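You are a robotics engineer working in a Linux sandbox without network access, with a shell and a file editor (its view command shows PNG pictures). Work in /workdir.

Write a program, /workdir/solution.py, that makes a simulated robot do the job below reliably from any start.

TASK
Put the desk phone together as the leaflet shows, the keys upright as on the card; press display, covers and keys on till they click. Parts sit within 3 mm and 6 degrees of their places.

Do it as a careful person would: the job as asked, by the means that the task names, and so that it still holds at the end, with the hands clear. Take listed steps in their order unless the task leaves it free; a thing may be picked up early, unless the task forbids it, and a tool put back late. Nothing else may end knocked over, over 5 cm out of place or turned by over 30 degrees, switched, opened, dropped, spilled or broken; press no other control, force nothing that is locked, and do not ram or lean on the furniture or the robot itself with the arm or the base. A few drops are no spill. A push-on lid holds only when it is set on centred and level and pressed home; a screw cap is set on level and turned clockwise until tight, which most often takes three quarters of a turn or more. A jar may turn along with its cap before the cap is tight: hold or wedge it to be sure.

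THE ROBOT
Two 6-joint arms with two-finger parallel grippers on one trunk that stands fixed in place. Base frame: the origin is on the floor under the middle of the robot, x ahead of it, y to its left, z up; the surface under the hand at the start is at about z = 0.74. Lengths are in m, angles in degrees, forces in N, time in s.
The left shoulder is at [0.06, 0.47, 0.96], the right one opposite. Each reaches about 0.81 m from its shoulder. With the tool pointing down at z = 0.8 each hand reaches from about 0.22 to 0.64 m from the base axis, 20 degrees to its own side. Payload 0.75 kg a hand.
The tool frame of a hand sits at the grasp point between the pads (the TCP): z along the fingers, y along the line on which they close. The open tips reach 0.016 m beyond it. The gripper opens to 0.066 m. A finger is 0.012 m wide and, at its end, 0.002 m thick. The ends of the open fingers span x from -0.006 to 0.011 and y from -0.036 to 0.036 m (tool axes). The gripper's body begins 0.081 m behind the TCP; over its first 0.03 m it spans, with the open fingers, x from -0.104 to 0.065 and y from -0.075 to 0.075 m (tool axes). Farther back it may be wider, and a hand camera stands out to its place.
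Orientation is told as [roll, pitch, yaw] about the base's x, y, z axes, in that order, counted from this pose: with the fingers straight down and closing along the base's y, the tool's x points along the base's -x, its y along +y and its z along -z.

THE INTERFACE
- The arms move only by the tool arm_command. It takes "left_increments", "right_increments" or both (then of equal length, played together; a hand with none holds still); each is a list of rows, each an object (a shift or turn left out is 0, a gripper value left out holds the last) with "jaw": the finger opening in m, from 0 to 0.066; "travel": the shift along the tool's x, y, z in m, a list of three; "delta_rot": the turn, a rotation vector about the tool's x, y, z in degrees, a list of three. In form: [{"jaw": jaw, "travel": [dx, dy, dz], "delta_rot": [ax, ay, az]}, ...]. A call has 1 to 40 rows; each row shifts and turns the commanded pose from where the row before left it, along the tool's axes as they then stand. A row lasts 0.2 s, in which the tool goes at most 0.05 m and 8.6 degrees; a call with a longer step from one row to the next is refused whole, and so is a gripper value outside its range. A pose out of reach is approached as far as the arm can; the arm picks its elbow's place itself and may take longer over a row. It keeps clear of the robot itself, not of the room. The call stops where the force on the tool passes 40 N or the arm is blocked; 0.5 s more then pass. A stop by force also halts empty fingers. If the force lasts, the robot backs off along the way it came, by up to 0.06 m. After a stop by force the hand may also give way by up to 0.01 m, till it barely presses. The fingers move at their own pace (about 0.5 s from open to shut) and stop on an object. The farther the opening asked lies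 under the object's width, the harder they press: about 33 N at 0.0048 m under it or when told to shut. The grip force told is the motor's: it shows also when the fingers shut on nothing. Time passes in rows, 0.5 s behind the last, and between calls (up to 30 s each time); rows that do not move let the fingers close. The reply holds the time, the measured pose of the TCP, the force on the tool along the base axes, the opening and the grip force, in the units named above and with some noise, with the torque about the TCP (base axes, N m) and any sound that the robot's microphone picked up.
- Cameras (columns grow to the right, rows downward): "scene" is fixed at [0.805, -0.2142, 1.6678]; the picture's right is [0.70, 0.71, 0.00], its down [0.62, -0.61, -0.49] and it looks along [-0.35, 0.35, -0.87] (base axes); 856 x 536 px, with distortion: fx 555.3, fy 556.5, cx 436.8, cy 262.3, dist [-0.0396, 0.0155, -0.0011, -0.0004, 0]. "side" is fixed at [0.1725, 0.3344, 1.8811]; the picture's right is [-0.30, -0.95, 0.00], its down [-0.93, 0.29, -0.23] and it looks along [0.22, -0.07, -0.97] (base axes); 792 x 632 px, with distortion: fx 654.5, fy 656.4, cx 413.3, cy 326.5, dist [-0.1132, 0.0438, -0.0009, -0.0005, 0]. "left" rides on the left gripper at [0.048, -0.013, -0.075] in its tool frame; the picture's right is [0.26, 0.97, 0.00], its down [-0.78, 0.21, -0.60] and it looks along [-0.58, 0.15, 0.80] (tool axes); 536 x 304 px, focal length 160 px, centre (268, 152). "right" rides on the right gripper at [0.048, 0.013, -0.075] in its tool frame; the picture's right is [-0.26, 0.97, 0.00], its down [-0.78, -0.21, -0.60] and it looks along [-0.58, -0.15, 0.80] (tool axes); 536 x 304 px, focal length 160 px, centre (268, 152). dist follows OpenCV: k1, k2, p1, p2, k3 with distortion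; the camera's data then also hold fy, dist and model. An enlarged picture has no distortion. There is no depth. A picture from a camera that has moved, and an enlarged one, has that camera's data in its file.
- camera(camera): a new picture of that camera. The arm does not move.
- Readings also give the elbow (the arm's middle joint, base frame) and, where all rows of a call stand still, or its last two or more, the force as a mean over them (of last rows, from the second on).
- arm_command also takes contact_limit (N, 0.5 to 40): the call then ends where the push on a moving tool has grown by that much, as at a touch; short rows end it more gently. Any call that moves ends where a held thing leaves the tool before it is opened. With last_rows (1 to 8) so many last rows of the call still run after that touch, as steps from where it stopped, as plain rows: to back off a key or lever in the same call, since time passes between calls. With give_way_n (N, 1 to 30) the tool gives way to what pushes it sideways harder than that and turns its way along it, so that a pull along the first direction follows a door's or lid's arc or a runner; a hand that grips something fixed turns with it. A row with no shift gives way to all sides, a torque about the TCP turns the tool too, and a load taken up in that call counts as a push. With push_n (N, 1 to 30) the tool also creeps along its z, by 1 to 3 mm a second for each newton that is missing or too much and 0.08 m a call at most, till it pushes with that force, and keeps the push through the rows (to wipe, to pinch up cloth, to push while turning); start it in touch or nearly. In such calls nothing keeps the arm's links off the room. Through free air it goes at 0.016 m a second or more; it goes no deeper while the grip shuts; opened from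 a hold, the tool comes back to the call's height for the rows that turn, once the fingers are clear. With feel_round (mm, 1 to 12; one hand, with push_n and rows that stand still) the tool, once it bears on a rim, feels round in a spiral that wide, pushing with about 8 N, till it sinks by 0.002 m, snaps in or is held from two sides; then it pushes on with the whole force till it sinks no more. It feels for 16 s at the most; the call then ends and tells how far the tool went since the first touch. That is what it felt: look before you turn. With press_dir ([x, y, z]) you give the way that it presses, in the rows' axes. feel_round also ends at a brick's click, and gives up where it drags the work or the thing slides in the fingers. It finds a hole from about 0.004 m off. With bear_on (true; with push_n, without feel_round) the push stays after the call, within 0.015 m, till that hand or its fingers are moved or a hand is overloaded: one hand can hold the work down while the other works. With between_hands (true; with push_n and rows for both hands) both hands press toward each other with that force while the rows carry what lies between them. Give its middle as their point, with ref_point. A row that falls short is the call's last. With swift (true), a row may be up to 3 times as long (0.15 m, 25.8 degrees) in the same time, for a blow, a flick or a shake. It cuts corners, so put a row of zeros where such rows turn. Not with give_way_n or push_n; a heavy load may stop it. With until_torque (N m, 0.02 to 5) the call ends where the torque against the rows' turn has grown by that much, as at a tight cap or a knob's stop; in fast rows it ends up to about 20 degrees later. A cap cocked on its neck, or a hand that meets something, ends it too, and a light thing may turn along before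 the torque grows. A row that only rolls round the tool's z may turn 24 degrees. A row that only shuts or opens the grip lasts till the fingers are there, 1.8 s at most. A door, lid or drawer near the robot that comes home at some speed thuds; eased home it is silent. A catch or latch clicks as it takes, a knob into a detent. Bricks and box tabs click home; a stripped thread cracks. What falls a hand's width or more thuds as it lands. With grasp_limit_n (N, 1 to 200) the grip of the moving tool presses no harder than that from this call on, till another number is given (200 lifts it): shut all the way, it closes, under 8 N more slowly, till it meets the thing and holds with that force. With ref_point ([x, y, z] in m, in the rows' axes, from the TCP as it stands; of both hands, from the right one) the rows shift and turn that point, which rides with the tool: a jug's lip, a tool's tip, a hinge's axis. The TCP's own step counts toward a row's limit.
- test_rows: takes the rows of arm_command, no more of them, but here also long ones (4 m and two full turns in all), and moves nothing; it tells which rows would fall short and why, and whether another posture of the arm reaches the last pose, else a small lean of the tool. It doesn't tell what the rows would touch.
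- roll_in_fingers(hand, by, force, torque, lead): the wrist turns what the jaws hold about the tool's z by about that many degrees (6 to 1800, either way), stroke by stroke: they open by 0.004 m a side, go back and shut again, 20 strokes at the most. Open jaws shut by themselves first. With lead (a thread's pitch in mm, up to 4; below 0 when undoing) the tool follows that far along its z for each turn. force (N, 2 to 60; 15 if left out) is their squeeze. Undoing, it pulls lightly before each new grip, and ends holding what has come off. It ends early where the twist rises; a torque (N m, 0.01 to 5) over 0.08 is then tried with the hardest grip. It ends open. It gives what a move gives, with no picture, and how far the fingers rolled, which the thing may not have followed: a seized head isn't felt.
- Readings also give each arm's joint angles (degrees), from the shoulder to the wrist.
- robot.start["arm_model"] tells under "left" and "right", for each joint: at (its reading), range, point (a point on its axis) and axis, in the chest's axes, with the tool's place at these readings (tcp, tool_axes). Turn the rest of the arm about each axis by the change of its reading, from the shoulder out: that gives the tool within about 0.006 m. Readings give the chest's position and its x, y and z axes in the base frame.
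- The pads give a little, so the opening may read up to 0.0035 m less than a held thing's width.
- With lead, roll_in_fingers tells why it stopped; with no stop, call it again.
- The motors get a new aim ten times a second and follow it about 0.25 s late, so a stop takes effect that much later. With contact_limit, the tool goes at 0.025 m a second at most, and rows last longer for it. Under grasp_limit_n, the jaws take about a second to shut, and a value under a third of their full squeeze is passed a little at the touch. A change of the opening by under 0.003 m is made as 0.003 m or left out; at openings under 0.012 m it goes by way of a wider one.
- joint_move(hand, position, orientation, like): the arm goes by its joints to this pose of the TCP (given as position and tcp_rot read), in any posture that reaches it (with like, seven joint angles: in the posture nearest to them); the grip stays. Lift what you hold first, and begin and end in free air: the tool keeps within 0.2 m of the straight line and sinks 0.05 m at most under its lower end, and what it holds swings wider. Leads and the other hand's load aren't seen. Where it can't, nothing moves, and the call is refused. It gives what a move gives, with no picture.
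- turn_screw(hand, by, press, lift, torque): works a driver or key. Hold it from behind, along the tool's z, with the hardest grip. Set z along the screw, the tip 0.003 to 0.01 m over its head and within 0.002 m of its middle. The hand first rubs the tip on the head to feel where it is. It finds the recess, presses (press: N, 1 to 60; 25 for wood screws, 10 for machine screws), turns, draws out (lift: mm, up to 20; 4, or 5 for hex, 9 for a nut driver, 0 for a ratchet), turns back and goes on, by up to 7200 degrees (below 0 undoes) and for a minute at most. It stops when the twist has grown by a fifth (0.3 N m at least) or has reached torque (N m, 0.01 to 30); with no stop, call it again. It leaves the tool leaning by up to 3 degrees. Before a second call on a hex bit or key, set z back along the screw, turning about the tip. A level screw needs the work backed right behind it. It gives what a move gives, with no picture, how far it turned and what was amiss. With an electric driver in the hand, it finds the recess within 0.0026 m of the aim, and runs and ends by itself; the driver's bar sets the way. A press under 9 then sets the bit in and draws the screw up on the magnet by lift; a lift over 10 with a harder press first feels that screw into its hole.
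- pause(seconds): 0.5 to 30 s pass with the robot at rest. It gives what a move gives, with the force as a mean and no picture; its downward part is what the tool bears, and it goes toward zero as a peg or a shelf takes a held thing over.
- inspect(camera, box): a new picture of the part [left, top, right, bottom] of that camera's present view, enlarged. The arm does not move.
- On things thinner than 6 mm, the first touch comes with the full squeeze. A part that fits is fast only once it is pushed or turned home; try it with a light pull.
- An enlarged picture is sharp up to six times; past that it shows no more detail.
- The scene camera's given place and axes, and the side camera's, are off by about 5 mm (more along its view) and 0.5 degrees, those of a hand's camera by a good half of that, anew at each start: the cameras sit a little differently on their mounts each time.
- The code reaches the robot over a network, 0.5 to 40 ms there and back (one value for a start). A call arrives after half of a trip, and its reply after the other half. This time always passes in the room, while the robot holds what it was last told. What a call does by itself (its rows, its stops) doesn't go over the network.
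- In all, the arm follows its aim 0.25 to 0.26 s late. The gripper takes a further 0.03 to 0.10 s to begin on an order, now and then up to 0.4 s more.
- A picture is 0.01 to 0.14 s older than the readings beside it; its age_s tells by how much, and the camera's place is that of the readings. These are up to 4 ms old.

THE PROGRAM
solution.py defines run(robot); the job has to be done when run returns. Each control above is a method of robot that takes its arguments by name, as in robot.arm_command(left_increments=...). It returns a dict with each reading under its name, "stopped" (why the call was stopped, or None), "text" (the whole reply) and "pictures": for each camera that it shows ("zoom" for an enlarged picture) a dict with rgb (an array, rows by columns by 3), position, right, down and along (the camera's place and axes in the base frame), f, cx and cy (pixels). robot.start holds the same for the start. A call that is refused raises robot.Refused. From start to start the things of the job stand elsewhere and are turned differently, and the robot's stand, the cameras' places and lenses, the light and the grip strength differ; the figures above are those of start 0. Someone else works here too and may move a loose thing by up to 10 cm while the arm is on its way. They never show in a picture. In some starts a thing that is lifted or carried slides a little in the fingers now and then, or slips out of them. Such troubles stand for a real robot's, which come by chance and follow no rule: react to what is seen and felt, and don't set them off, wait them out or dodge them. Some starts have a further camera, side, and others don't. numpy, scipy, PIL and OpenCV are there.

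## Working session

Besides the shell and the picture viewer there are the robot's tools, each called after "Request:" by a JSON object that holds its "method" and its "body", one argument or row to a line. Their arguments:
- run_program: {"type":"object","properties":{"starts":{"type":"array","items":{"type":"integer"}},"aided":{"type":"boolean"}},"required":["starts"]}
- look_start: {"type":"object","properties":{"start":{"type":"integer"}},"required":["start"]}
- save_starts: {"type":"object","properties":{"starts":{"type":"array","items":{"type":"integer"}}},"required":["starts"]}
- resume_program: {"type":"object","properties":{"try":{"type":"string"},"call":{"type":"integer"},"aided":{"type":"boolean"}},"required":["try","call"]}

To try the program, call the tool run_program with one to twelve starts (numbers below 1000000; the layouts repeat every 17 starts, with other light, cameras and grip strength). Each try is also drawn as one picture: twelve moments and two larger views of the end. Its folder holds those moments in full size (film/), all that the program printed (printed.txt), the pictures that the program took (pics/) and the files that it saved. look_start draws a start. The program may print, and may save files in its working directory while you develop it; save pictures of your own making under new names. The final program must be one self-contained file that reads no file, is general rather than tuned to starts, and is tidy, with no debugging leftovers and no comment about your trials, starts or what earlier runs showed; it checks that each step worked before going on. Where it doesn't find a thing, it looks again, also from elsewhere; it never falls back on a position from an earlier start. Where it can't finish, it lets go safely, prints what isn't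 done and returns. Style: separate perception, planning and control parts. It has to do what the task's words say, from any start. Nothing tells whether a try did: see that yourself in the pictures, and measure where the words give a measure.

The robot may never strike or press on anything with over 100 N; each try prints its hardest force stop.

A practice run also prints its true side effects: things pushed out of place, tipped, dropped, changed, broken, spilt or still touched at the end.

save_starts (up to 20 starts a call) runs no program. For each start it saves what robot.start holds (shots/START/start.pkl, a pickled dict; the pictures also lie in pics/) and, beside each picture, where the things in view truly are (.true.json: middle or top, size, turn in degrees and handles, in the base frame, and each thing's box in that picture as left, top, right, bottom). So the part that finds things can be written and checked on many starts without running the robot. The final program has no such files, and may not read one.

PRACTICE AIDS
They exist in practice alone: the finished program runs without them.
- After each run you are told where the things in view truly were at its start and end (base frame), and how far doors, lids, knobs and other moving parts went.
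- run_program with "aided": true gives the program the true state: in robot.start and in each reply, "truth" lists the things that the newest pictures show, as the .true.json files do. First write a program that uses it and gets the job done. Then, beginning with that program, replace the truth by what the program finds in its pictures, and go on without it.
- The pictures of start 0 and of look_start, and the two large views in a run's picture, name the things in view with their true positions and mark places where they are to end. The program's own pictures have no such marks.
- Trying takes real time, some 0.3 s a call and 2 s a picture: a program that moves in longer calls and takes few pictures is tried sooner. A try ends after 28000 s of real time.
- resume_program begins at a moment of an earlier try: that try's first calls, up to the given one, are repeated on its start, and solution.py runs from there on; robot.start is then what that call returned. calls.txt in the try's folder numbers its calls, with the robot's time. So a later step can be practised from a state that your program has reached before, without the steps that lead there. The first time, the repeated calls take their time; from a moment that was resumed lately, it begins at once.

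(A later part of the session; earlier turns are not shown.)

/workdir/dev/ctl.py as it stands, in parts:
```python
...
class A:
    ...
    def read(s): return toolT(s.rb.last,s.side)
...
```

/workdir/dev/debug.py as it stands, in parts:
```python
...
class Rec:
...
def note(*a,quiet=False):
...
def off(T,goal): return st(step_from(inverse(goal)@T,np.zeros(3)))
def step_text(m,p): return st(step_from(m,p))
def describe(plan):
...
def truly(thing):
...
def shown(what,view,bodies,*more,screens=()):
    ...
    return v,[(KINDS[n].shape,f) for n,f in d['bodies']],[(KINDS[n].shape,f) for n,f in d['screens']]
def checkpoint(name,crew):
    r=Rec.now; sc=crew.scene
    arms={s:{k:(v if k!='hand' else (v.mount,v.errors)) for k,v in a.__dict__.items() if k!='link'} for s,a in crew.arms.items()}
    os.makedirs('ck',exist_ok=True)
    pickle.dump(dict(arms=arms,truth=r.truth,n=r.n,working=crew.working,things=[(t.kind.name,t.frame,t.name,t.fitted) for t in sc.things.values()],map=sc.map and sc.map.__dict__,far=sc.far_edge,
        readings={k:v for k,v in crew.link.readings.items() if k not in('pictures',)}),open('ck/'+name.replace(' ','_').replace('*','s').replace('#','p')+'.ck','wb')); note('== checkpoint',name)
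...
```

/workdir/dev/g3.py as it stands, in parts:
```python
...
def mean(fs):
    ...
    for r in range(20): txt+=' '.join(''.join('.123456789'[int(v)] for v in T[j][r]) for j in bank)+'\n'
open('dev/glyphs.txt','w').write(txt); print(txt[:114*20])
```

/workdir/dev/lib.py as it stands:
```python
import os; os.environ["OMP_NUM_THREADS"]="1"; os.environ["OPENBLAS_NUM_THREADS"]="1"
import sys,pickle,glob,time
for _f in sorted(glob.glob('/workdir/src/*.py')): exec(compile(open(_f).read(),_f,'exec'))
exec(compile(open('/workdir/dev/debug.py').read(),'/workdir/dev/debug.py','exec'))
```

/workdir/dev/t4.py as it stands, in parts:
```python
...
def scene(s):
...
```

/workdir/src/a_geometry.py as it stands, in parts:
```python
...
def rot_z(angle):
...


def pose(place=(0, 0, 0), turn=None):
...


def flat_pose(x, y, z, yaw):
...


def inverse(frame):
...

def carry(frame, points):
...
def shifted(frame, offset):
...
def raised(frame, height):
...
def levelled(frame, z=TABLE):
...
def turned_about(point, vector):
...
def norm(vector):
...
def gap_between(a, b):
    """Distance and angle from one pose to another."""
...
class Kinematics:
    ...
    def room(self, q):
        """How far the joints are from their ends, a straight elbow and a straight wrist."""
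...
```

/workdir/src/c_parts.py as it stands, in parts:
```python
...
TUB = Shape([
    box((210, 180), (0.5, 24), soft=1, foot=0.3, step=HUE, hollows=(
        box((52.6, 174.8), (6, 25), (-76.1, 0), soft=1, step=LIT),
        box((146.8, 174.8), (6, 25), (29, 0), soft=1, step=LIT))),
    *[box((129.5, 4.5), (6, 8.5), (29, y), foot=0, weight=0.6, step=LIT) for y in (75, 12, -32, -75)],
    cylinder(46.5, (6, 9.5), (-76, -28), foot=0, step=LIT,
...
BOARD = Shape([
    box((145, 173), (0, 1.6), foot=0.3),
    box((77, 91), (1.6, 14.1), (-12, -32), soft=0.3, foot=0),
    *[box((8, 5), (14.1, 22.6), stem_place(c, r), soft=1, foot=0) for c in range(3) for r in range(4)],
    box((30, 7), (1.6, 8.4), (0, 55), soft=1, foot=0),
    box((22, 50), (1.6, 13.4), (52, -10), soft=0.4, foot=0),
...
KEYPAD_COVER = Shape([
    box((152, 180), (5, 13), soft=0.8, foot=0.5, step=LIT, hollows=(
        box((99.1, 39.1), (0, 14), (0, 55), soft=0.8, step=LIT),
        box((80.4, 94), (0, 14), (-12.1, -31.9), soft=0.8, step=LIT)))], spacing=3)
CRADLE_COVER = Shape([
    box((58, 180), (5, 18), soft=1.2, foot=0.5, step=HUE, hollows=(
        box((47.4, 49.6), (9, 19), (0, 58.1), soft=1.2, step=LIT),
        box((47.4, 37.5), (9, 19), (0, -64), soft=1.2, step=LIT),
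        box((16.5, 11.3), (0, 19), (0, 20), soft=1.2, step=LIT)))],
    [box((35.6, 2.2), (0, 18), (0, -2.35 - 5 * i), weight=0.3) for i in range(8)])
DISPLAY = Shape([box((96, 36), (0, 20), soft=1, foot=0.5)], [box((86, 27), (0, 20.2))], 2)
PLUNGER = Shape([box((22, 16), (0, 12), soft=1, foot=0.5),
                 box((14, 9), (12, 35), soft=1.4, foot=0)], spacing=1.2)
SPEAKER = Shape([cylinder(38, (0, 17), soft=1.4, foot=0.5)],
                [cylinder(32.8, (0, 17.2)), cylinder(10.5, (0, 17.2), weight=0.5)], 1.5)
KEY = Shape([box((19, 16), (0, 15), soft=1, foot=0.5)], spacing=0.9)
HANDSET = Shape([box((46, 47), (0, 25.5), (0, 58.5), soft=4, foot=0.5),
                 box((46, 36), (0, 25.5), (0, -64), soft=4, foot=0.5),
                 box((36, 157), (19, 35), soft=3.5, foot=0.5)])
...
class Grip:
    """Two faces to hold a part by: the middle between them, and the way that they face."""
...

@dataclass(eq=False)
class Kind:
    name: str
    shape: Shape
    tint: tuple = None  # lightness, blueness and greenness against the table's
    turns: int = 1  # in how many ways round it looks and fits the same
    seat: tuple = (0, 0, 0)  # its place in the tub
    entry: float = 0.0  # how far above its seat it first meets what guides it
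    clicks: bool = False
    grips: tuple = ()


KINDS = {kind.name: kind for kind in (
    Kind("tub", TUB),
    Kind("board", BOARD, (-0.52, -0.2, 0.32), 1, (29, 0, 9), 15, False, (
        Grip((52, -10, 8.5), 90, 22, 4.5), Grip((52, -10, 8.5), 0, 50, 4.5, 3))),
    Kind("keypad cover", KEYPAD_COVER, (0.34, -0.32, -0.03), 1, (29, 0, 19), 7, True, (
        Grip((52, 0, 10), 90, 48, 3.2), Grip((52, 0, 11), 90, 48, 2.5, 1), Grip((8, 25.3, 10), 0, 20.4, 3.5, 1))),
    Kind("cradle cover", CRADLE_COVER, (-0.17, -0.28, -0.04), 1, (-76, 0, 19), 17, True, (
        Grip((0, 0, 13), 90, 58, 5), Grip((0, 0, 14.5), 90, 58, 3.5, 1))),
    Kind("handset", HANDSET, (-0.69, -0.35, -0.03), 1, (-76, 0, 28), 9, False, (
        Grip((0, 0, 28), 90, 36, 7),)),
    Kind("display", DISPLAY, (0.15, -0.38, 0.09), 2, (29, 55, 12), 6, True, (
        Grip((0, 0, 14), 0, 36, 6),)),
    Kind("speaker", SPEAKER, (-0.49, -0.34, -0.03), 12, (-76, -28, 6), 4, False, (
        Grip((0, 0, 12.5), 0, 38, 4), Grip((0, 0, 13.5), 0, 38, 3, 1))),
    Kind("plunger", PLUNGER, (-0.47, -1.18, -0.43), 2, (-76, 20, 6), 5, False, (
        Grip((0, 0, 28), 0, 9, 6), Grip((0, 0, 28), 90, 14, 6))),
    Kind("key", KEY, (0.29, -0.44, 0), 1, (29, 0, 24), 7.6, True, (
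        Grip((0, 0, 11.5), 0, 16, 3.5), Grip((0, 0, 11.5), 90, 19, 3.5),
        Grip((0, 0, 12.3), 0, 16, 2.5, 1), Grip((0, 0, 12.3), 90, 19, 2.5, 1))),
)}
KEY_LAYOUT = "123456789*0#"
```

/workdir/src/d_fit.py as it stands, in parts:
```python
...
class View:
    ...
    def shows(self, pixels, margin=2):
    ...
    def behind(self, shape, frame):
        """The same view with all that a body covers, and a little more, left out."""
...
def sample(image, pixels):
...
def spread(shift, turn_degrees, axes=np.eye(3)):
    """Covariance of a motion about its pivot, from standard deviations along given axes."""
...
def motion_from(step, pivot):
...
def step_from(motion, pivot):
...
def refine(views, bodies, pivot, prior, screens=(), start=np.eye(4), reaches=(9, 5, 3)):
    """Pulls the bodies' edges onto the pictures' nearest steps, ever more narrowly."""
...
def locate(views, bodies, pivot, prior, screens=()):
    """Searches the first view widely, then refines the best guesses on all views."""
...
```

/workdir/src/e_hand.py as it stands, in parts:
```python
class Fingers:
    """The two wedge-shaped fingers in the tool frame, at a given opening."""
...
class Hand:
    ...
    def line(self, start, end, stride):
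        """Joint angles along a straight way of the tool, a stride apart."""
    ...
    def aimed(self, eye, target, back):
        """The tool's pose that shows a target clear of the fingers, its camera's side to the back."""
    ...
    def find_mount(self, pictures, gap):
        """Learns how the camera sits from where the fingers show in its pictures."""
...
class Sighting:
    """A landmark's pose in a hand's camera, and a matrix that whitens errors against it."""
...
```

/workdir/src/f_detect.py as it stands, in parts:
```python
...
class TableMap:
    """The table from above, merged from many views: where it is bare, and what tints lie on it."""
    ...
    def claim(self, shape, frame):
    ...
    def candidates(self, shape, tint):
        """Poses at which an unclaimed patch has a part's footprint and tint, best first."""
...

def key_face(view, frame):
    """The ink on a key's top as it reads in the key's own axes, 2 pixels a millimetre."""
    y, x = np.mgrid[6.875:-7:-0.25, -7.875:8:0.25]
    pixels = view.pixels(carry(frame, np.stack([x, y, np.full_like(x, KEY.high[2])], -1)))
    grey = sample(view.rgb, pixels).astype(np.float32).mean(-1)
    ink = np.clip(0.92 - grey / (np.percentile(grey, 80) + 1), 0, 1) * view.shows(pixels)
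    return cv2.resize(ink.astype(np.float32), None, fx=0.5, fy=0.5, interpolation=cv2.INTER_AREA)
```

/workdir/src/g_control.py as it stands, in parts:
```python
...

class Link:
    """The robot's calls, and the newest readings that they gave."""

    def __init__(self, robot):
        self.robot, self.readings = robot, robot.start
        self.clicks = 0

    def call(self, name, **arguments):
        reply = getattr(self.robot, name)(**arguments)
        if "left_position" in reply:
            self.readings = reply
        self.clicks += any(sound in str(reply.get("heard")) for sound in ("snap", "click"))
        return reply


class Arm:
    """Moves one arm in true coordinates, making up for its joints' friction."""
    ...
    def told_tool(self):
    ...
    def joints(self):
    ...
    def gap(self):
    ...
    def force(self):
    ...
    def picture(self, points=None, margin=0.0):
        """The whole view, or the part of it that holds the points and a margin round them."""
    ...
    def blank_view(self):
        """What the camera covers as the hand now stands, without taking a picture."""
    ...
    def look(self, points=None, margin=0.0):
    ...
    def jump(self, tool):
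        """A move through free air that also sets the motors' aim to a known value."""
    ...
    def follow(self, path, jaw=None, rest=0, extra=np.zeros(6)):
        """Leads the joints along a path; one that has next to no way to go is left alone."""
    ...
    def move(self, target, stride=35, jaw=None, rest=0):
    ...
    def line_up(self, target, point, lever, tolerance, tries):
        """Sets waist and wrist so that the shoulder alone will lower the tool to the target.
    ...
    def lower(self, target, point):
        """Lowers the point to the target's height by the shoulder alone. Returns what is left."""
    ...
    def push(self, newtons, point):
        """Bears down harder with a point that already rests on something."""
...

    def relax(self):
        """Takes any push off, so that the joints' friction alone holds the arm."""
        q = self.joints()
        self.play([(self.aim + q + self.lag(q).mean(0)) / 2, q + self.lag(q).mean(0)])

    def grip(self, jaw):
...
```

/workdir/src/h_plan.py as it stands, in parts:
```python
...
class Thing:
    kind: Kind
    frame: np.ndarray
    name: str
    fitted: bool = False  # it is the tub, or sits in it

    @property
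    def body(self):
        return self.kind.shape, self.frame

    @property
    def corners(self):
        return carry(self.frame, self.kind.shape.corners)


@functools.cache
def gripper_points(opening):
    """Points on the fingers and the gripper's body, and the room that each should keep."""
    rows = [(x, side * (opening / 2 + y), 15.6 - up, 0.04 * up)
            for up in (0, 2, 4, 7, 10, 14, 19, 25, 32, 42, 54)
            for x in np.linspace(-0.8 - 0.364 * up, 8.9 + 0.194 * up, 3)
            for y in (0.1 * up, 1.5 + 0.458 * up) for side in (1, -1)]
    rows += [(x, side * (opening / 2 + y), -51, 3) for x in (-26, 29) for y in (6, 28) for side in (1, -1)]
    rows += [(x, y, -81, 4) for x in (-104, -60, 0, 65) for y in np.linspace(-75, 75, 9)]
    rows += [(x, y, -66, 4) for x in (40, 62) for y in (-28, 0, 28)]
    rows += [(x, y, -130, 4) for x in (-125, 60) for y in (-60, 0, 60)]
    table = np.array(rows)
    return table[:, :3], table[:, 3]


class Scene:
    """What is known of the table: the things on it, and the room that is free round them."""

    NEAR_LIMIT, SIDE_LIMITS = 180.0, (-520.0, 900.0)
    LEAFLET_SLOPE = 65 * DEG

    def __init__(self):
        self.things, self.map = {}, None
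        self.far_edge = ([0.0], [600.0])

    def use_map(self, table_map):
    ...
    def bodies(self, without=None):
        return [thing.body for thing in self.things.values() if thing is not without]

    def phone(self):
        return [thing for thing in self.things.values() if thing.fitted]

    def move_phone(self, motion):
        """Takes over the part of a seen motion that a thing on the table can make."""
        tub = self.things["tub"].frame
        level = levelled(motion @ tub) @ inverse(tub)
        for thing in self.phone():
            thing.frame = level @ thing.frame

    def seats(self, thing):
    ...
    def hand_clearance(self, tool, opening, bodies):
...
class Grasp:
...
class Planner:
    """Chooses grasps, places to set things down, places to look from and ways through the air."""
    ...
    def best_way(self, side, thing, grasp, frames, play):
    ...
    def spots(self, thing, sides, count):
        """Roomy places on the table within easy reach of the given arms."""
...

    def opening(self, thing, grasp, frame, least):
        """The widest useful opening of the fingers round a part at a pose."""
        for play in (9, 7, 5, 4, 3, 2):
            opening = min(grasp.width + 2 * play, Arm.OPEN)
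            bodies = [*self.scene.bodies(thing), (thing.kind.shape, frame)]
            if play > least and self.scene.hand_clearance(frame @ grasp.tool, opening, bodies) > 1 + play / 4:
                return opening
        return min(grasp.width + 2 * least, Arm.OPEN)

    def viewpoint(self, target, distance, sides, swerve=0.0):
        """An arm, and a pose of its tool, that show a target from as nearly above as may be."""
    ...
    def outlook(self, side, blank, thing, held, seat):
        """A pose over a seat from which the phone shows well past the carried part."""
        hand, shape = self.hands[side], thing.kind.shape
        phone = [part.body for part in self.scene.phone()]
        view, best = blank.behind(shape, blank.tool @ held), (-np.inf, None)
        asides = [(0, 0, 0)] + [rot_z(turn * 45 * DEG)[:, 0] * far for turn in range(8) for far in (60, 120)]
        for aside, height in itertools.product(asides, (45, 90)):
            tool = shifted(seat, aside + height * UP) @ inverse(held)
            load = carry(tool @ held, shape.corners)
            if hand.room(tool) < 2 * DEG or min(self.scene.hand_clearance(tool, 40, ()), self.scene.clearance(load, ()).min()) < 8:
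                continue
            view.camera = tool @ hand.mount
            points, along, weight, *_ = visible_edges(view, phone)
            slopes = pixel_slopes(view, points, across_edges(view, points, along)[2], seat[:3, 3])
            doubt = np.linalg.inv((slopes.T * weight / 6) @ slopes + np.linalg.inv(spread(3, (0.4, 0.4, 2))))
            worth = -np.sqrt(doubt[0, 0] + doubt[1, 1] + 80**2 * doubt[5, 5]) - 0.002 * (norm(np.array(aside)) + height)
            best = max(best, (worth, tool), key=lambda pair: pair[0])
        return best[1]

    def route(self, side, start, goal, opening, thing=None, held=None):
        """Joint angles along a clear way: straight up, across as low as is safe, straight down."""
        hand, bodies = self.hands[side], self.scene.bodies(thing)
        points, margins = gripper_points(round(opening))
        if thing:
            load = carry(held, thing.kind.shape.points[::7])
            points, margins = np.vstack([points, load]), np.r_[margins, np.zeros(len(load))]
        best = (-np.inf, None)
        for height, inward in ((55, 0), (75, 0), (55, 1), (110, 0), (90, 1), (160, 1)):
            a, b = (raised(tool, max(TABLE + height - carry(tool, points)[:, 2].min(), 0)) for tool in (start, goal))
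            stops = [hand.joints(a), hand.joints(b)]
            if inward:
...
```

```bash
cd /workdir; df -h /workdir | tail -1; du -sh runs; cp -r src /workdir/dev/src_bak1
python3 - <<'E'
import re
p='src/c_parts.py'; s=open(p).read()
s=s.rstrip('\n')+'\n# The ink on the keys\' tops in the layout\'s order, from none (.) to full (9); 1.5 cells a millimetre.\nKEY_PRINTS = """\n'+open('dev/glyphs.txt').read()+'"""\n'
open(p,'w').write(s)
p='src/f_detect.py'; s=open(p).read()
s=s[:s.index('def key_face')]+'''@functools.cache
def key_prints():
    rows = [line.split() for line in KEY_PRINTS.replace(".", "0").strip().splitlines()]
    prints = [column for bank in (rows[:20], rows[20:]) for column in zip(*bank)]
    return {label: cv2.resize(np.float32([list(row) for row in cells]), None, fx=4, fy=4, interpolation=cv2.INTER_CUBIC)
            for label, cells in zip(KEY_LAYOUT, prints)}


def read_key(view, frame):
    """A key's name, and its pose turned so that the print is upright; no name if in doubt."""
    y, x = np.mgrid[7.4:-7.4:178j, -6.9:6.9:166j]
    pixels = view.pixels(carry(frame, np.stack([x, y, np.full_like(x, KEY.high[2])], -1)))
    grey = cv2.resize(sample(view.rgb, pixels).astype(np.float32).mean(-1), (83, 89), interpolation=cv2.INTER_AREA)
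    paper = cv2.blur(cv2.morphologyEx(grey, cv2.MORPH_CLOSE, np.ones((15, 15), np.uint8)), (7, 7))
    ink = cv2.GaussianBlur(np.clip(0.92 - grey / (paper + 1), 0, 1), (0, 0), 1.2)
    matches = sorted(((cv2.matchTemplate(ink[::way, ::way].copy(), cells, cv2.TM_CCOEFF_NORMED).max(), label, way)
                      for label, cells in key_prints().items() for way in (1, -1)), reverse=True)
    score, label, way = matches[0]
    rival = next(match[0] for match in matches if match[1] != label)
    note("  read", label, way, "%.3f %.3f" % (score, score - rival))  #D
    keep_face(ink[::way, ::way], label, score)  #D
    sure = score > 0.85 and score - rival > 0.012
    return f"key {label}" if sure else None, frame @ pose(turn=rot_z(np.pi * (way < 0)))
'''
open(p,'w').write(s)
E
cat > src/i_crew.py <<'E'


# ======================================================================================
# The job
# ======================================================================================

@dataclass
class Load:
    thing: Thing
    grasp: Grasp
    held: np.ndarray  # the thing's pose in the tool's frame


class Crew:
    """Both arms and what they know. One works at a time, while the other waits aside."""

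    PARKS = {"left": pose((255, 650, 1000), FINGERS_DOWN), "right": pose((255, -400, 1000), FINGERS_DOWN)}

    def __init__(self, robot):
        self.link, self.scene = Link(robot), Scene()
        self.arms = {side: Arm(self.link, side) for side in ("left", "right")}
        self.planner = Planner(self.scene, {side: arm.hand for side, arm in self.arms.items()})
        self.working, self.load = None, None

    @property
    def arm(self):
        return self.arms[self.working]

    def start(self):
        for side in ("right", "left"):
            self.arms[side].jump(self.PARKS[side])

    def use(self, side):
        if self.working not in (None, side):
            self.park()
        self.working = side
        return self.arm

    def park(self):
        if self.working:
            self.travel(self.PARKS[self.working])
        self.working = None

    def travel(self, goal, jaw=Arm.OPEN, rest=0):
        """Takes the working hand to a pose through the air, with its load if it has one."""
        arm, load = self.arm, self.load
        if arm.astray:
            arm.move(raised(arm.tool(), 40), 12)
            arm.jump(raised(arm.tool(), 10))
        opening = arm.gap() if load else max(arm.gap(), jaw)
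        path = self.planner.route(arm.side, arm.tool(), goal, opening, load)
        arrived = arm.follow(path, None if load else jaw, rest)
        self.check_grip()
        if not arrived:
            raise Trouble("the arm was stopped on its way")

    def load_pose(self):
        return self.arm.tool() @ self.load.held

    def check_grip(self):
        if self.load and self.arm.gap() < self.load.grasp.width - 4.2:
            thing, self.load.thing.frame = self.load.thing, levelled(self.load_pose())
            thing.lost, self.load = True, None
            raise Trouble(f"the {thing.name} has slipped out")

    def past_load(self, view):
        return view.behind(self.load.thing.kind.shape, view.tool @ self.load.held) if self.load else view

    def look_at(self, target, distance, points=None, margin=0.0, swerve=0.0):
        """Brings the nearer hand over a place and takes a picture; a loaded hand looks itself."""
        sides = sorted(self.arms, key=lambda side: norm(self.arms[side].hand.kinematics.shoulder - target)
                       - 120 * (side == self.working))
        side, tool = self.planner.viewpoint(target, distance, [self.working] if self.load else sides, swerve)
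        if side is None:
            return None
        self.use(side)
        self.travel(tool, rest=1)
        return self.past_load(self.arm.look(points, margin))


class Surveyor:
    """Calibrates the hands and finds the parts."""

    SWEEPS = {"left": (680, 430, 180), "right": (-70, -320)}
    # Places of the camera, and the ways that its side of the hand faces.
    EYES_OVER_BOARD = (((-40, 0, 230), (-1, 0, 0)), ((0, 30, 160), (-0.3, 1, 0)), ((0, -30, 160), (-0.3, -1, 0)))
    EYES = {"left": (((460, 330, 1020), (-1, 0, 0)), ((300, 280, 960), (-0.5, 0, 1)), ((400, 650, 1020), (-1, 0.5, 0))),
            "right": (((330, -60, 1080), (0, 0, 1)), ((420, 30, 1020), (0, 0, 1)), ((520, -150, 1060), (0, 0, 1)),
                      ((300, -250, 1100), (0.5, 0, 1)), ((330, 60, 950), (-0.5, 0, 1)))}
    ENOUGH = 0.58  # support from which on a fit is believed

    def __init__(self, crew):
        self.crew, self.scene = crew, crew.scene

    def view_from(self, side, eye, target, back, points=None, margin=0.0):
        hand = self.crew.arms[side].hand
        tool = hand.aimed(np.array(eye, float), target, np.array(back, float))
        if hand.room(tool) < 4 * DEG or self.scene.hand_clearance(tool, Arm.OPEN, ()) < -12:
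            return None
        self.crew.use(side)
        self.crew.travel(tool, rest=1)
        return self.crew.arm.look(points, margin)

    # ---- calibration ----

    def calibrate(self):
        for arm in self.crew.arms.values():
            fingers = Fingers(arm.gap()).points
            tips = carry(arm.tool(), fingers[fingers[:, 2] > -7])
            any(arm.hand.find_mount([arm.picture(), arm.picture(tips, 6)], arm.gap()) for _ in range(3))
        for _ in range(3):
            for arm in self.crew.arms.values():
                arm.hand.errors = np.zeros(9)
            board = self.find_board()
            if board is not None and self.calibrate_on(board):
                return
        raise Trouble("the hands could not be calibrated on the board")

    def find_board(self):
        for x, y in ((380, 420), (380, 180), (380, 650), (540, 420), (540, 180), (360, 0)):
            view = self.view_from("left", (min(x - 40, 450), max(y, 130), 1060), (x, y, TABLE), (-1, 0.27, 0))
            for guess in TableMap([view]).candidates(BOARD, KINDS["board"].tint)[:2] if view else ():
                fits = [(locate([view], [(BOARD, start)], view.tool[:3, 3], spread(7, 3.5)), start)
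                        for start in (guess @ pose(turn=rot_z(turn * np.pi / 2)) for turn in range(4))]
                fit, start = max(fits, key=lambda pair: pair[0].support)
                note("board", x, y, [round(f.support, 2) for f, _ in fits])  #D
                if fit.support > 0.45:
                    return levelled(fit.motion @ start)
        return None

    def calibrate_on(self, board):
        """Views the board from many sides. The last view tells whether it has lain still."""
        over = [(board[:3, 3] + offset, back) for offset, back in self.EYES_OVER_BOARD]
        stations = [("left", *eye) for eye in (*over, *self.EYES["left"])]
        stations += [("right", *eye) for eye in self.EYES["right"]] + stations[:1]
        sightings = []
        for number, (side, eye, back) in enumerate(stations):
            hand = self.crew.arms[side].hand
            first = all(sighting.hand is not hand for sighting in sightings)
            view = self.view_from(side, eye, board[:3, 3], back, carry(board, BOARD.corners), 60 if first else 25)
            if view is None:
                continue
            prior = spread(7, 3.5) if first else spread(5, 1.5)
            found = locate([view], [(BOARD, board)], view.tool[:3, 3], prior).motion @ board
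            fit = refine([view], [(BOARD, found)], found[:3, 3], spread(10, 3), reaches=(4, 3, 3))
            found = fit.motion @ found
            note("cal", side, round(fit.support, 2), off(found, board), quiet=True)  #D
            if number == len(stations) - 1 and (fit.support < self.ENOUGH or gap_between(found, board)[0] > 3):
                return False
            if fit.support >= self.ENOUGH:
                sightings.append(Sighting.of(hand, view, found, fit.information))
                board = calibrate(sightings, board)
        note("errors", [(a.hand.errors[:6] / DEG, a.hand.errors[6:]) for a in self.crew.arms.values()], len(sightings))  #D
        return all(sum(s.hand is arm.hand for s in sightings) >= 3 for arm in self.crew.arms.values())

    # ---- finding parts ----

    def find_lost(self):
        """Looks for all that is lost: round where it last was, then over the whole table."""
        for attempt in range(5):
            lost = [thing for thing in self.scene.things.values() if thing.lost]
            if not lost:
                return
            note("FIND", attempt, [thing.name for thing in lost] if len(lost) < 20 else "all")  #D
            if self.crew.load or (attempt % 2 == 0 and all(thing.frame is not None for thing in lost)):
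                table_map = TableMap([view for thing in lost for view in self.around(thing.frame, attempt) if view])
            else:
                table_map = self.sweep(attempt)
                self.scene.use_map(table_map, self.crew.planner) if False else None  #D
            guesses = self.guesses(table_map, lost, attempt)
            if self.scene.map is None:
                self.scene.use_map(table_map)
            for kind, guess in sorted(guesses, key=lambda pair: pair[1][1, 3]):
                if any(thing.lost and thing.kind is kind for thing in lost):
                    self.examine(kind, guess, (0, 0.6, -0.6)[attempt % 3])
        if any(thing.lost for thing in lost):
            raise Trouble("not found: " + ", ".join(thing.name for thing in lost if thing.lost))

    def around(self, frame, attempt):
        for turn in (0, 120, 240):
            aside = rot_z((turn + 40 * attempt) * DEG)[:, 0] * (60 + 15 * attempt)
            yield self.crew.look_at(levelled(frame)[:3, 3] + aside, 290)

    def sweep(self, attempt):
        views, aside = [], (0, 0, 60, -60, 100)[attempt]
        for side in sorted(self.SWEEPS, key=lambda side: side != self.crew.working):
            for row, y in enumerate(self.SWEEPS[side]):
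                for x in (260, 390, 520, 650)[::-1 if row % 2 else 1]:
                    eye = (np.clip(x - 40, 260, 418 + 0.1 * x), aside + (y if x < 500 or y != -70 else -170), 1040)
                    back = (-1, 0.27 if side == "left" else -0.27, 0)
                    views.append(self.view_from(side, eye, (x, y + aside, TABLE), back))
        return TableMap([view for view in views if view])

    def guesses(self, table_map, lost, spare):
        """Where on a map the lost things may lie, the largest first; with some spare guesses."""
        for body in self.scene.bodies(self.crew.load and self.crew.load.thing):
            table_map.claim(*body)
        guesses = []
        for kind in KINDS.values():
            count = sum(thing.kind is kind for thing in lost)
            for rank, guess in enumerate(table_map.candidates(kind.shape, kind.tint)[:count + spare] if count else ()):
                guesses.append((kind, guess))
                if rank < count:
                    table_map.claim(kind.shape, guess)
        return guesses

    def examine(self, kind, guess, swerve):
        """Takes a close look at a guess, and enters the thing in the scene if it is there."""
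        shape, size = kind.shape, norm(kind.shape.high[:2])
        view = self.crew.look_at(carry(guess, shape.middle), 150 + 0.8 * size, carry(guess, shape.corners), 14, swerve)
        if view is None:
            return
        parts = self.scene.phone_parts() if kind.name == "tub" else [(shape, np.eye(4))]
        turns = (0, 45, 90, 135) if size < 20 else (0, 90, 180, 270) if size > 130 else (0, 180)[:3 - min(kind.turns, 2)]
        prior = spread((5, 5, 1.5), (0.4, 0.4, 15 if size < 20 else 3))
        starts = [guess @ pose(turn=rot_z(turn * DEG)) for turn in turns]
        fits = [(locate([view], [(part, start @ place) for part, place in parts], carry(start, shape.middle), prior), start)
                for start in starts]
        fit, start = max(fits, key=lambda pair: pair[0].support)
        name, frame = kind.name, fit.motion @ start
        shown("examine " + kind.name, view, [(shape, frame)], [round(f.support, 2) for f, _ in fits], frame, kind)  #D
        if fit.support >= self.ENOUGH and kind.name == "key":
            name, frame = read_key(view, frame)
        if fit.support >= self.ENOUGH and name:
            self.scene.enter(name, levelled(frame))
E
sed -i '/if False else None/d' src/i_crew.py
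python3 - <<'E'
p='/workdir/src/h_plan.py'; s=open(p).read()
s=s.replace('''    kind: Kind
    frame: np.ndarray
    name: str
    fitted: bool = False  # it is the tub, or sits in it
''','''    name: str
    kind: Kind
    frame: np.ndarray = None  # where it was last seen
    lost: bool = True
    fitted: bool = False  # it is the tub, or sits in it
''')
s=s.replace('''        self.things, self.map = {}, None
        self.far_edge = ([0.0], [600.0])
''','''        things = [Thing(name, kind) for name, kind in KINDS.items() if name != "key"]
        things += [Thing(f"key {label}", KINDS["key"]) for label in KEY_LAYOUT]
        self.things = {thing.name: thing for thing in things}
        self.tub = self.things["tub"]
        self.tub.fitted = True
        self.map, self.far_edge = None, ([0.0], [600.0])
''')
s=s.replace('''        return [thing.body for thing in self.things.values() if thing is not without]
''','''        return [thing.body for thing in self.things.values()
                if thing is not without and not (self.tub if thing.fitted else thing).lost]
''')
s=s.replace('''    def move_phone(self, motion):
        """Takes over the part of a seen motion that a thing on the table can make."""
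        tub = self.things["tub"].frame
        level = levelled(motion @ tub) @ inverse(tub)
        for thing in self.phone():
            thing.frame = level @ thing.frame
''','''    def phone_parts(self):
        """The shapes of the tub and of all that sits in it, with their poses in the tub."""
        return [(thing.kind.shape, np.eye(4) if thing is self.tub else inverse(self.tub.frame) @ thing.frame)
                for thing in self.phone()]

    def enter(self, name, frame):
        """Notes where a thing has been seen. What sits in the tub goes along with it."""
        thing = self.things[name]
        if thing is self.tub:
            for part, (_, place) in zip(self.phone(), self.phone_parts()):
                part.frame = frame @ place
        elif not thing.fitted:
            thing.frame = frame
        thing.lost = False
''')
s=s.replace('''    def route(self, side, start, goal, opening, thing=None, held=None):''','''    def route(self, side, start, goal, opening, load=None):''')
s=s.replace('''self.hands[side], self.scene.bodies(thing)
        points, margins = gripper_points(round(opening))
        if thing:
            load = carry(held, thing.kind.shape.points[::7])
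            points, margins = np.vstack([points, load]), np.r_[margins, np.zeros(len(load))]
''','''self.hands[side], self.scene.bodies(load and load.thing)
        points, margins = gripper_points(round(opening))
        if load:
            more = carry(load.held, load.thing.kind.shape.points[::7])
            points, margins = np.vstack([points, more]), np.r_[margins, np.zeros(len(more))]
''')
s=s.replace('''    def opening(self, thing''','''    def resting_place(self, side, thing, grasp):
        """A pose on the table at which a hand can leave the part that it holds, if there is one."""
        frames = [flat_pose(*spot, TABLE, yaw * 30 * DEG) for spot in self.spots(thing, [side], 6) for yaw in range(12)]
        cost, frame = self.best_way(side, thing, grasp, frames, 3) if frames else (np.inf, None)
        return frame if cost < np.inf else None

    def opening(self, thing''')
s=s.replace("for aside, height in itertools.product(asides, (45, 90)):","for aside, height in itertools.product(asides, (50, 90)):")
open(p,'w').write(s)
p='/workdir/src/g_control.py'; s=open(p).read()
s=s.replace('''class Link:''','''class Trouble(Exception):
    """A step did not work out; the table has to be looked over before another try."""


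class Link:''')
s=s.replace('''        reply = getattr(self.robot, name)(**arguments)
''','''        try:
            reply = getattr(self.robot, name)(**arguments)
        except self.robot.Refused as refusal:
            raise Trouble(f"{name} was refused: {refusal}") from refusal
''')
s=s.replace('''    def relax(self):''','''    def feel_round(self, radius):
        """Lets the robot feel for the hole under the load. Its aim is then where it stands."""
        down = self.told_tool()[:3, :3].T @ -UP
        self.link.call("arm_command", **{f"{self.side}_increments": [self.STILL] * 2},
                       push_n=8, feel_round=radius, press_dir=down.tolist())
        self.aim, self.astray = self.joints(), True

    def relax(self):''')
open(p,'w').write(s)
E
python3 - <<'E'
import pickle
f=open('/workdir/runs/017_start1/calls.pkl','rb')
while True:
    try: n,name,k,o=pickle.load(f)
    except EOFError: break
    if 274<=n<=279: print(n,name,len(k.get('left_increments',[])),o.get('left_position'),o.get('left_tcp_rot'),o.get('left_contact_force'))
E
sed -n 96,102p runs/017_start1/log.txt | cut -c1-150
```

```text
/dev/vda        252G  2.4G   79G   3% /
974M	runs
274 arm_command 1 [0.4455, 0.1648, 0.784] [1.7, 5.7, 0.3] [0.2, -0.6, 1.1]
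275 arm_command 3 [0.4458, 0.1647, 0.7817] [1.7, 5.6, 0.3] [-4.3, 3.9, 4.7]
276 arm_command 2 [0.4429, 0.1717, 0.7665] [2.2, 6.4, 0.3] [3.2, -1.5, 6.8]
277 inspect 0 None None None
278 arm_command 4 [0.4472, 0.1682, 0.8094] [0.8, 4.6, 0.3] [0.3, -1.2, -4.7]
279 arm_command 3 [0.4492, 0.1676, 0.8604] [0.1, 3.3, 0.1] [-0.4, -0.1, -4.5]
276   end [-5.4 -0.2 0.2|-0.3 0.1 0.5]
277 held board 0.76 [0.3 -0.0 0.2|0.1 -0.4 0.1]
277   RESULT feel [-5.2 -0.2 0.4|-0.2 -0.2 0.6] TRUE [29.  -0.5] yaw 0 tilt 0 z [ 9. 32.]
283 held board 0.79 [-0.2 0.2 -0.3|0.4 0.1 -0.2]
283 phone 0.78 177 [1.0 4.4 0.0|0.0 0.1 0.7]
283 TRIAL feel outlook [-85.5 -81.0 44.4|0.6 0.0 -0.9] err [1.5 1.5 0.0|0.0 0.0 0.5]
288   in 0.40 [2.0 1.3 15.2|0.2 -0.3 0.5]
```

```bash
cd /workdir; cat > src/j_work.py <<'E'


class Handler:
    """Takes parts up and sets them down, guided by the working hand's camera."""

    SQUEEZE = 6.0

    def __init__(self, crew):
        self.crew, self.scene, self.planner = crew, crew.scene, crew.planner

    def see_lying(self, thing, frame, doubt):
        """Where a part truly lies that is expected at a pose."""
        shape = thing.kind.shape
        view = self.crew.arm.look(carry(frame, shape.corners), 3 * doubt + 2)
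        prior = spread((doubt, doubt, 1.3), (0.4, 0.4, min(doubt, 100 / norm(shape.high[:2]))))
        fit = locate([view], [(shape, frame)], carry(frame, shape.middle), prior, self.scene.bodies(thing))
        shown("lying " + thing.name, view, [(shape, fit.motion @ frame)], round(fit.support, 2), off(fit.motion @ frame, frame))  #D
        frame = fit.motion @ frame
        thing.lost = fit.support < Surveyor.ENOUGH - 0.05
        if not thing.lost and thing.kind.name == "key" and doubt > 2:
            name, upright = read_key(view, frame)
            thing.lost = name is not None and (name != thing.name or not same_way(thing.kind, upright, frame, thing.name))
        if thing.lost:
            raise Trouble(f"the {thing.name} is not where it was")
        return frame

    def see_held(self, view, doubt):
        """Finds how the load sits in the fingers, in which it may have slid."""
        self.crew.check_grip()
        load, tool = self.crew.load, view.tool
        shape = load.thing.kind.shape
        prior = spread((doubt, 0.5, doubt), (0.8, 2 * doubt, 0.8), tool)
        fit = locate([view], [(shape, tool @ load.held)], carry(tool, Fingers.TIP), prior)
        held = inverse(tool) @ fit.motion @ tool @ load.held
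        shown("held " + load.thing.name, view, [(shape, tool @ held)], round(fit.support, 2), off(held, load.held))  #D
        if fit.support > 0.4:
            load.held = held

    def look_at_load(self, doubt):
        corners = carry(self.crew.load_pose(), self.crew.load.thing.kind.shape.corners)
        self.see_held(self.crew.arm.look(corners, 6 + 2 * doubt), doubt)

    def pick(self, thing, plan):
        """Takes a part up. Returns False if it lies so differently that a new plan is due."""
        arm, grasp = self.crew.use(plan.side), plan.grasp
        over = thing.kind.shape.high[2] - carry(grasp.tool, Fingers.TIP)[2]
        opening = self.planner.opening(thing, grasp, plan.start, 3)
        self.crew.travel(raised(plan.start @ grasp.tool, max(over + 28, 42)))
        frame = self.see_lying(thing, plan.start, 4)
        thing.frame = shifted(thing.frame, (frame - plan.start)[:3, 3] * (1, 1, 0))
        if gap_between(frame, plan.start)[0] > 8:
            return False
        arm.move(raised(frame @ grasp.tool, over + 7), 15, opening)
        frame = self.see_lying(thing, frame, 1.5)
        target = frame @ grasp.tool
        arm.move(raised(target, 3.5), 8)
        miss = arm.line_up(target, Fingers.TIP, 30, 0.9, 3)
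        left = arm.lower(target, Fingers.TIP)
        if left > 1:
            left = arm.lower(target, Fingers.TIP)
        error = step_from(inverse(arm.tool()) @ target, Fingers.TIP)
        gap = arm.grip(grasp.width - self.SQUEEZE)
        note("grip", thing.name, "open", opening, "miss %.1f left %.1f" % (miss, left), error[:3], error[3:] / DEG, "gap %.1f" % gap)  #D
        if not grasp.width - 4 < gap < grasp.width + 2:
            self.let_go(opening)
            raise Trouble(f"the {thing.name} was not gripped")
        self.crew.load = Load(thing, grasp, motion_from(error * (1, 0, 1, 0, 1, 0), Fingers.TIP) @ inverse(grasp.tool))
        thing.fitted = False
        arm.move(raised(arm.tool(), 22), 12)
        self.crew.check_grip()
        return True

    def let_go(self, opening):
        arm = self.crew.arm
        arm.relax()
        arm.grip(opening)
        self.crew.load = None
        arm.move(raised(arm.tool(), 35), 15)

    def carry_to(self, frame):
        self.crew.travel(frame @ inverse(self.crew.load.held))

    def move_load(self, frame, stride):
        self.crew.arm.move(frame @ inverse(self.crew.load.held), stride)
        self.crew.check_grip()

    def set_down(self, frame):
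        arm, load = self.crew.arm, self.crew.load
        self.carry_to(raised(frame, 20))
        self.look_at_load(3)
        self.move_load(raised(frame, 3), 10)
        left = arm.lower(raised(frame, -2) @ inverse(load.held), load.held[:3, 3])
        load.thing.frame = levelled(self.crew.load_pose())
        note("set down", "left %.1f" % left, off(self.crew.load_pose(), frame))  #D
        self.let_go(self.planner.opening(load.thing, load.grasp, load.thing.frame, 3))

    def put_away(self):
        """Frees the hand by leaving its load on a clear spot."""
        load = self.crew.load
        grasp = Grasp(inverse(load.held), load.grasp.width, 0)
        frame = self.planner.resting_place(self.crew.working, load.thing, grasp)
        self.set_down(load.thing.frame if frame is None else frame)


class Fitter(Handler):
    """Brings parts to their seats in the phone and presses them home."""

    def __init__(self, crew, surveyor):
        super().__init__(crew)
        self.surveyor = surveyor

    def install(self, thing):
        for _ in range(5):
            plan = self.planner.plan(thing)
            if plan.side is None:
                raise Trouble(f"no way to take the {thing.name}")
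            note("PLAN", thing.name, plan.side, "home" if plan.home else plan.end[:2, 3], "cost %.1f" % plan.cost, describe(plan))  #D
            home = inverse(self.scene.tub.frame) @ plan.end
            if not self.pick(thing, plan):
                continue
            if plan.home:
                return self.insert(thing, home)
            self.set_down(plan.end)
        raise Trouble(f"the {thing.name} did not get to its place")

    # ---- seeing ----

    def see_phone(self, views, seat, doubt, screens=()):
        """Finds the phone near where it was thought to be. Returns a seat in it as it shows."""
        bodies, pivot, tub = [thing.body for thing in self.scene.phone()], seat[:3, 3], self.scene.tub
        views = [self.crew.past_load(view) for view in views]
        fit = locate(views, bodies, pivot, spread((doubt, doubt, 1.2), (0.4, 0.4, doubt / 3)), screens)
        shown("phone", views[-1], [(s, fit.motion @ f) for s, f in bodies], round(fit.support, 2), int(fit.samples), step_text(fit.motion, pivot), screens=screens)  #D
        if fit.support < 0.45:
            tub.lost = True
            raise Trouble("the phone is not where it was")
        self.scene.enter("tub", levelled(fit.motion @ tub.frame))
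        return fit.motion @ seat

    def see_from_afar(self, home):
        """Finds the phone from where the load is clear of it, wherever it may have been put."""
        crew, thing = self.crew, self.crew.load.thing
        seat = self.scene.tub.frame @ home
        if thing.kind.broad:
            crew.travel(self.planner.outlook(crew.working, crew.arm.blank_view(), thing, crew.load.held, seat))
        else:
            self.carry_to(raised(seat, 54 - home[2, 3]))
        self.look_at_load(3)
        near = carry(seat, thing.kind.shape.corners)
        view = crew.arm.look(self.scene.tub.corners, 15) if thing.kind.broad else crew.arm.look(near, 65)
        return self.see_phone([view], seat, 4)

    def see_close(self, home):
        """Sees the load and its seat in one picture."""
        crew, seat = self.crew, self.scene.tub.frame @ home
        corners = crew.load.thing.kind.shape.corners
        view = crew.arm.look(np.vstack([carry(frame, corners) for frame in (seat, crew.load_pose())]), 26)
        self.see_held(view, 1.2)
        return self.see_phone([view], seat, 1.5)

    def height_over(self, seat):
        """How far the load's highest corner is from where it belongs."""
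        corners = self.crew.load.thing.kind.shape.corners
        return (carry(self.crew.load_pose(), corners) - carry(seat, corners))[:, 2].max()

    # ---- fitting ----

    def insert(self, thing, home):
        kind = thing.kind
        for attempt in range(4):
            seat = self.see_from_afar(home)
            if kind.name == "board":
                self.corner_in(seat, attempt)
            else:
                self.carry_to(raised(seat, kind.entry + 4.5)) if kind.broad else self.move_load(raised(seat, kind.entry + 4), 12)
                seat = self.see_close(home)
                self.sink_in(seat)
            self.look_at_load(1.5)
            note("  sunk", off(self.crew.load_pose(), seat), "highest %.1f" % self.height_over(seat), truly(thing))  #D
            if self.height_over(seat) > kind.rest + 2 and attempt:
                self.crew.arm.feel_round(4)
                self.look_at_load(1.5)
                note("  felt", off(self.crew.load_pose(), seat), "highest %.1f" % self.height_over(seat), truly(thing))  #D
            if self.height_over(seat) < kind.rest + 2:
                break
            self.move_load(raised(self.crew.load_pose(), kind.entry + 10), 8)
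        else:
            raise Trouble(f"the {thing.name} does not go in")
        clicked = kind.clicks and self.press(self.crew.load.held[:3, 3])
        note("  pressed", clicked, off(self.crew.load_pose(), seat))  #D
        thing.frame = self.scene.tub.frame @ home
        self.let_go(self.planner.opening(thing, self.crew.load.grasp, thing.frame, 1.5))
        self.check_seat(thing, home)

    def sink_in(self, seat):
        """Lines the load up over its seat and lowers it as far as it goes."""
        arm, load = self.crew.arm, self.crew.load
        kind, target, point = load.thing.kind, seat @ inverse(load.held), load.held[:3, 3]
        miss = arm.line_up(raised(target, kind.entry), point, max(norm(kind.shape.high[:2]) * 0.7, 25), 0.45, 6)
        note("  lined up %.2f" % miss, off(self.crew.load_pose(), seat))  #D
        arm.lower(raised(target, kind.entry - 3), point)
        height, before = (self.crew.load_pose() - seat)[2, 3], np.inf
        while height > 0.5 and before - height > 1.5:
            note("    down", off(self.crew.load_pose(), seat))  #D
            self.move_load(raised(seat, max(height - 5, -2)), 5)
            height, before = (self.crew.load_pose() - seat)[2, 3], height

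    def corner_in(self, seat, attempt):
        """Dips one corner of the load into the bay, slides it home there and lets the rest down."""
        crew, kind = self.crew, self.crew.load.thing.kind
        half, hand = kind.shape.high[:2], crew.arm.hand

        def cornered(sign, back, depth, slant):
            turn = slant * 9 / (2 * half - 10) * sign
            dipped = turned_about(np.r_[sign * half, 0], (-turn[1], turn[0], 0))
            return seat @ shifted(dipped, np.r_[-sign * back, kind.entry - depth])

        signs = sorted(np.array([(1, 1), (1, -1), (-1, 1), (-1, -1)]),
                       key=lambda sign: -hand.room(cornered(sign, 0, 0, 1) @ inverse(crew.load.held)))
        sign = signs[attempt % 2]
        self.carry_to(cornered(sign, 10, -5, 1))
        for back, depth, slant in ((8, 4.5, 1), (2, 4.5, 1), (-3.5, 4.5, 1), (-4.5, 6, 0.5), (-5, 7, 0),
                                   (-2.5, kind.entry - 5, 0), (-2.5, kind.entry + 1, 0)):
            self.move_load(cornered(sign, back, depth, slant), 4)

    def press(self, point):
        clicks = self.crew.link.clicks
        for _ in range(6):
            if not self.crew.arm.push(5, point) or self.crew.link.clicks > clicks:
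                break
        note("  pushes", _ + 1, self.crew.arm.force())  #D
        return self.crew.link.clicks > clicks

    def check_seat(self, thing, home):
        arm, shape = self.crew.arm, thing.kind.shape
        arm.move(raised(arm.tool(), 25 + 0.5 * norm(shape.high[:2])), jaw=Arm.OPEN, rest=1)
        view = arm.look(thing.corners, 35)
        seat = self.see_phone([view], thing.frame, 3, [thing.body])
        others = [other.body for other in self.scene.phone()]
        fit = locate([view], [(shape, seat)], carry(seat, shape.middle), spread((1.5, 1.5, 2), (1.5, 1.5, 1.5)), others)
        shown("SEAT " + thing.name, view, [(shape, fit.motion @ seat)], round(fit.support, 2), off(fit.motion @ seat, seat), truly(thing), screens=others)  #D
        local = inverse(seat) @ fit.motion @ seat
        thing.frame, thing.fitted = self.scene.tub.frame @ home @ levelled(local, 0), True
E
cat > src/k_run.py <<'E'


class Job:
    """Goes through the leaflet's steps, and looks the table over whenever one goes wrong."""

    ORDER = ("board", "speaker", "plunger", "display", "cradle cover", "keypad cover",
             *(f"key {label}" for label in KEY_LAYOUT), "handset")

    def __init__(self, robot):
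        self.crew = Crew(robot)
        self.scene, self.surveyor = self.crew.scene, Surveyor(self.crew)
        self.fitter = Fitter(self.crew, self.surveyor)

    def prepare(self):
        self.crew.start()
        self.surveyor.calibrate()
        self.surveyor.find_lost()
        checkpoint("survey", self.crew)  #D

    def assemble(self):
        for name in self.ORDER:
            thing = self.scene.things[name]
            for _ in range(3):
                if thing.fitted:
                    break
                try:
                    self.surveyor.find_lost()
                    if self.crew.load:
                        self.fitter.put_away()
                    self.fitter.install(thing)
                except Trouble as trouble:
                    note("TROUBLE", trouble)  #D
                    print("Trying again:", trouble)
            checkpoint(name, self.crew)  #D
            if not thing.fitted and name in self.ORDER[:6]:
                raise Trouble(f"the {name} could not be fitted")


def run(robot):
    robot = Rec(robot)  #D
    job = Job(robot)
    try:
        job.prepare()
        job.assemble()
    except Trouble as trouble:
        print("Giving up:", trouble)
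    job.crew.park()
    left = [name for name in job.ORDER if not job.scene.things[name].fitted]
    print("Not fitted: " + ", ".join(left) if left else "The phone is put together.")
E
python3 - <<'E'
p='/workdir/src/c_parts.py'; s=open(p).read()
a=s.index('@dataclass(eq=False)\nclass Kind'); b=s.index('KEY_LAYOUT =')
s=s[:a]+'''@dataclass(eq=False)
class Kind:
    name: str
    shape: Shape
    tint: tuple = None  # lightness, blueness and greenness against the table's
    turns: int = 1  # in how many ways round it looks and fits the same
    seat: tuple = (0, 0, 0)  # its place in the tub
    entry: float = 0.0  # how far above its seat it first meets what guides it
    rest: float = 0.0  # how far above its seat it lies before it clicks in
    grips: tuple = ()

    @property
    def clicks(self):
        return self.rest > 0

    @property
    def broad(self):
        """In the fingers it hides most of the phone."""
        return self.shape.high[0] > 60


KINDS = {kind.name: kind for kind in (
    Kind("tub", TUB),
    Kind("board", BOARD, (-0.52, -0.2, 0.32), seat=(29, 0, 9), entry=15, grips=(
        Grip((52, -10, 8.5), 90, 22, 4.5), Grip((52, -10, 8.5), 0, 50, 4.5, 3))),
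    Kind("keypad cover", KEYPAD_COVER, (0.34, -0.32, -0.03), seat=(29, 0, 19), entry=8, rest=2, grips=(
        Grip((52, 0, 10), 90, 48, 3.2), Grip((52, 0, 11), 90, 48, 2.5, 1), Grip((8, 25.3, 10), 0, 20.4, 3.5, 1))),
    Kind("cradle cover", CRADLE_COVER, (-0.17, -0.28, -0.04), seat=(-76, 0, 19), entry=17, rest=2, grips=(
        Grip((0, 0, 13), 90, 58, 5), Grip((0, 0, 14.5), 90, 58, 3.5, 1))),
    Kind("handset", HANDSET, (-0.69, -0.35, -0.03), seat=(-76, 0, 28), entry=9, grips=(
        Grip((0, 0, 28), 90, 36, 7),)),
    Kind("display", DISPLAY, (0.15, -0.38, 0.09), turns=2, seat=(29, 55, 12), entry=6, rest=3, grips=(
        Grip((0, 0, 14), 0, 36, 6),)),
    Kind("speaker", SPEAKER, (-0.49, -0.34, -0.03), turns=12, seat=(-76, -28, 6), entry=4, grips=(
        Grip((0, 0, 12.5), 0, 38, 4), Grip((0, 0, 13.5), 0, 38, 3, 1))),
    Kind("plunger", PLUNGER, (-0.47, -1.18, -0.43), turns=2, seat=(-76, 20, 6), entry=5, grips=(
        Grip((0, 0, 28), 0, 9, 6), Grip((0, 0, 28), 90, 14, 6))),
    Kind("key", KEY, (0.29, -0.44, 0), seat=(29, 0, 24), entry=7.6, rest=3, grips=(
        Grip((0, 0, 11.5), 0, 16, 3.5), Grip((0, 0, 11.5), 90, 19, 3.5),
        Grip((0, 0, 12.3), 0, 16, 2.5, 1), Grip((0, 0, 12.3), 90, 19, 2.5, 1))),
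)}
'''+s[b:]
open(p,'w').write(s)
p='/workdir/src/j_work.py'; s=open(p).read()
s=s.replace('''            thing.lost = name is not None and (name != thing.name or not same_way(thing.kind, upright, frame, thing.name))
''','''            upside_down = gap_between(upright, frame)[1] > 1 and thing.name[-1].isdigit()
            thing.lost = name is not None and (name != thing.name or upside_down)
''')
open(p,'w').write(s)
p='/workdir/dev/debug.py'; s=open(p).read()
a=s.index('def checkpoint')
s=s[:a]+'''def keep_face(ink,label,score):
    if Rec.now: os.makedirs('faces',exist_ok=True); cv2.imwrite('faces/%s_%04d_%03d.png'%(label.replace('*','s').replace('#','p'),Rec.now.n,score*1000),(ink*255).astype(np.uint8))
def checkpoint(name,crew):
    r=Rec.now; sc=crew.scene
    arms={s:{k:(v if k!='hand' else (v.mount,v.errors)) for k,v in a.__dict__.items() if k!='link'} for s,a in crew.arms.items()}
    os.makedirs('ck',exist_ok=True)
    if not os.path.exists('ck/map.pk'): pickle.dump(sc.map.__dict__,open('ck/map.pk','wb'))
    pickle.dump(dict(arms=arms,truth=r.truth,n=r.n,working=crew.working,things=[(t.name,t.frame,t.lost,t.fitted) for t in sc.things.values()],far=sc.far_edge,
        readings={k:v for k,v in crew.link.readings.items() if k not in('pictures',)}),open('ck/'+name.replace(' ','_').replace('*','s').replace('#','p')+'.ck','wb')); note('== checkpoint',name,'t=%.0f'%r.t)
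def restore(robot,path):
    d=pickle.load(open(path,'rb')); r=Rec(robot) if robot else None
    if r: r.truth=d['truth']; r.n=d['n']
    else: r=type('R',(),{})()
    r.start={**d['readings'],'pictures':{s:a['lens'] for s,a in d['arms'].items()}}; job=Job(r); crew=job.crew
    for s,a in d['arms'].items():
        arm=crew.arms[s]; arm.hand.mount,arm.hand.errors=a.pop('hand'); arm.__dict__.update(a)
    crew.working=d['working']; sc=crew.scene; sc.far_edge=d['far']
    sc.map=TableMap.__new__(TableMap); sc.map.__dict__.update(pickle.load(open(os.path.dirname(path)+'/map.pk','rb')))
    for n,f,lost,fit in d['things']: t=sc.things[n]; t.frame,t.lost,t.fitted=f,lost,fit
    return job
'''
open(p,'w').write(s)
p='/workdir/src/h_plan.py'; s=open(p).read()
s=s.replace('''        tub = self.things["tub"].frame''','''        tub = self.tub.frame''')
open(p,'w').write(s)
E
cat > solution.py <<'E'
import sys; sys.path.insert(0,'/workdir/dev')
from lib import *
E
cp solution.py dev/sol_dev.py; python3 -c "
import solution; print(solution.key_prints()['1'].shape)"
```

```text
(80, 72)
```

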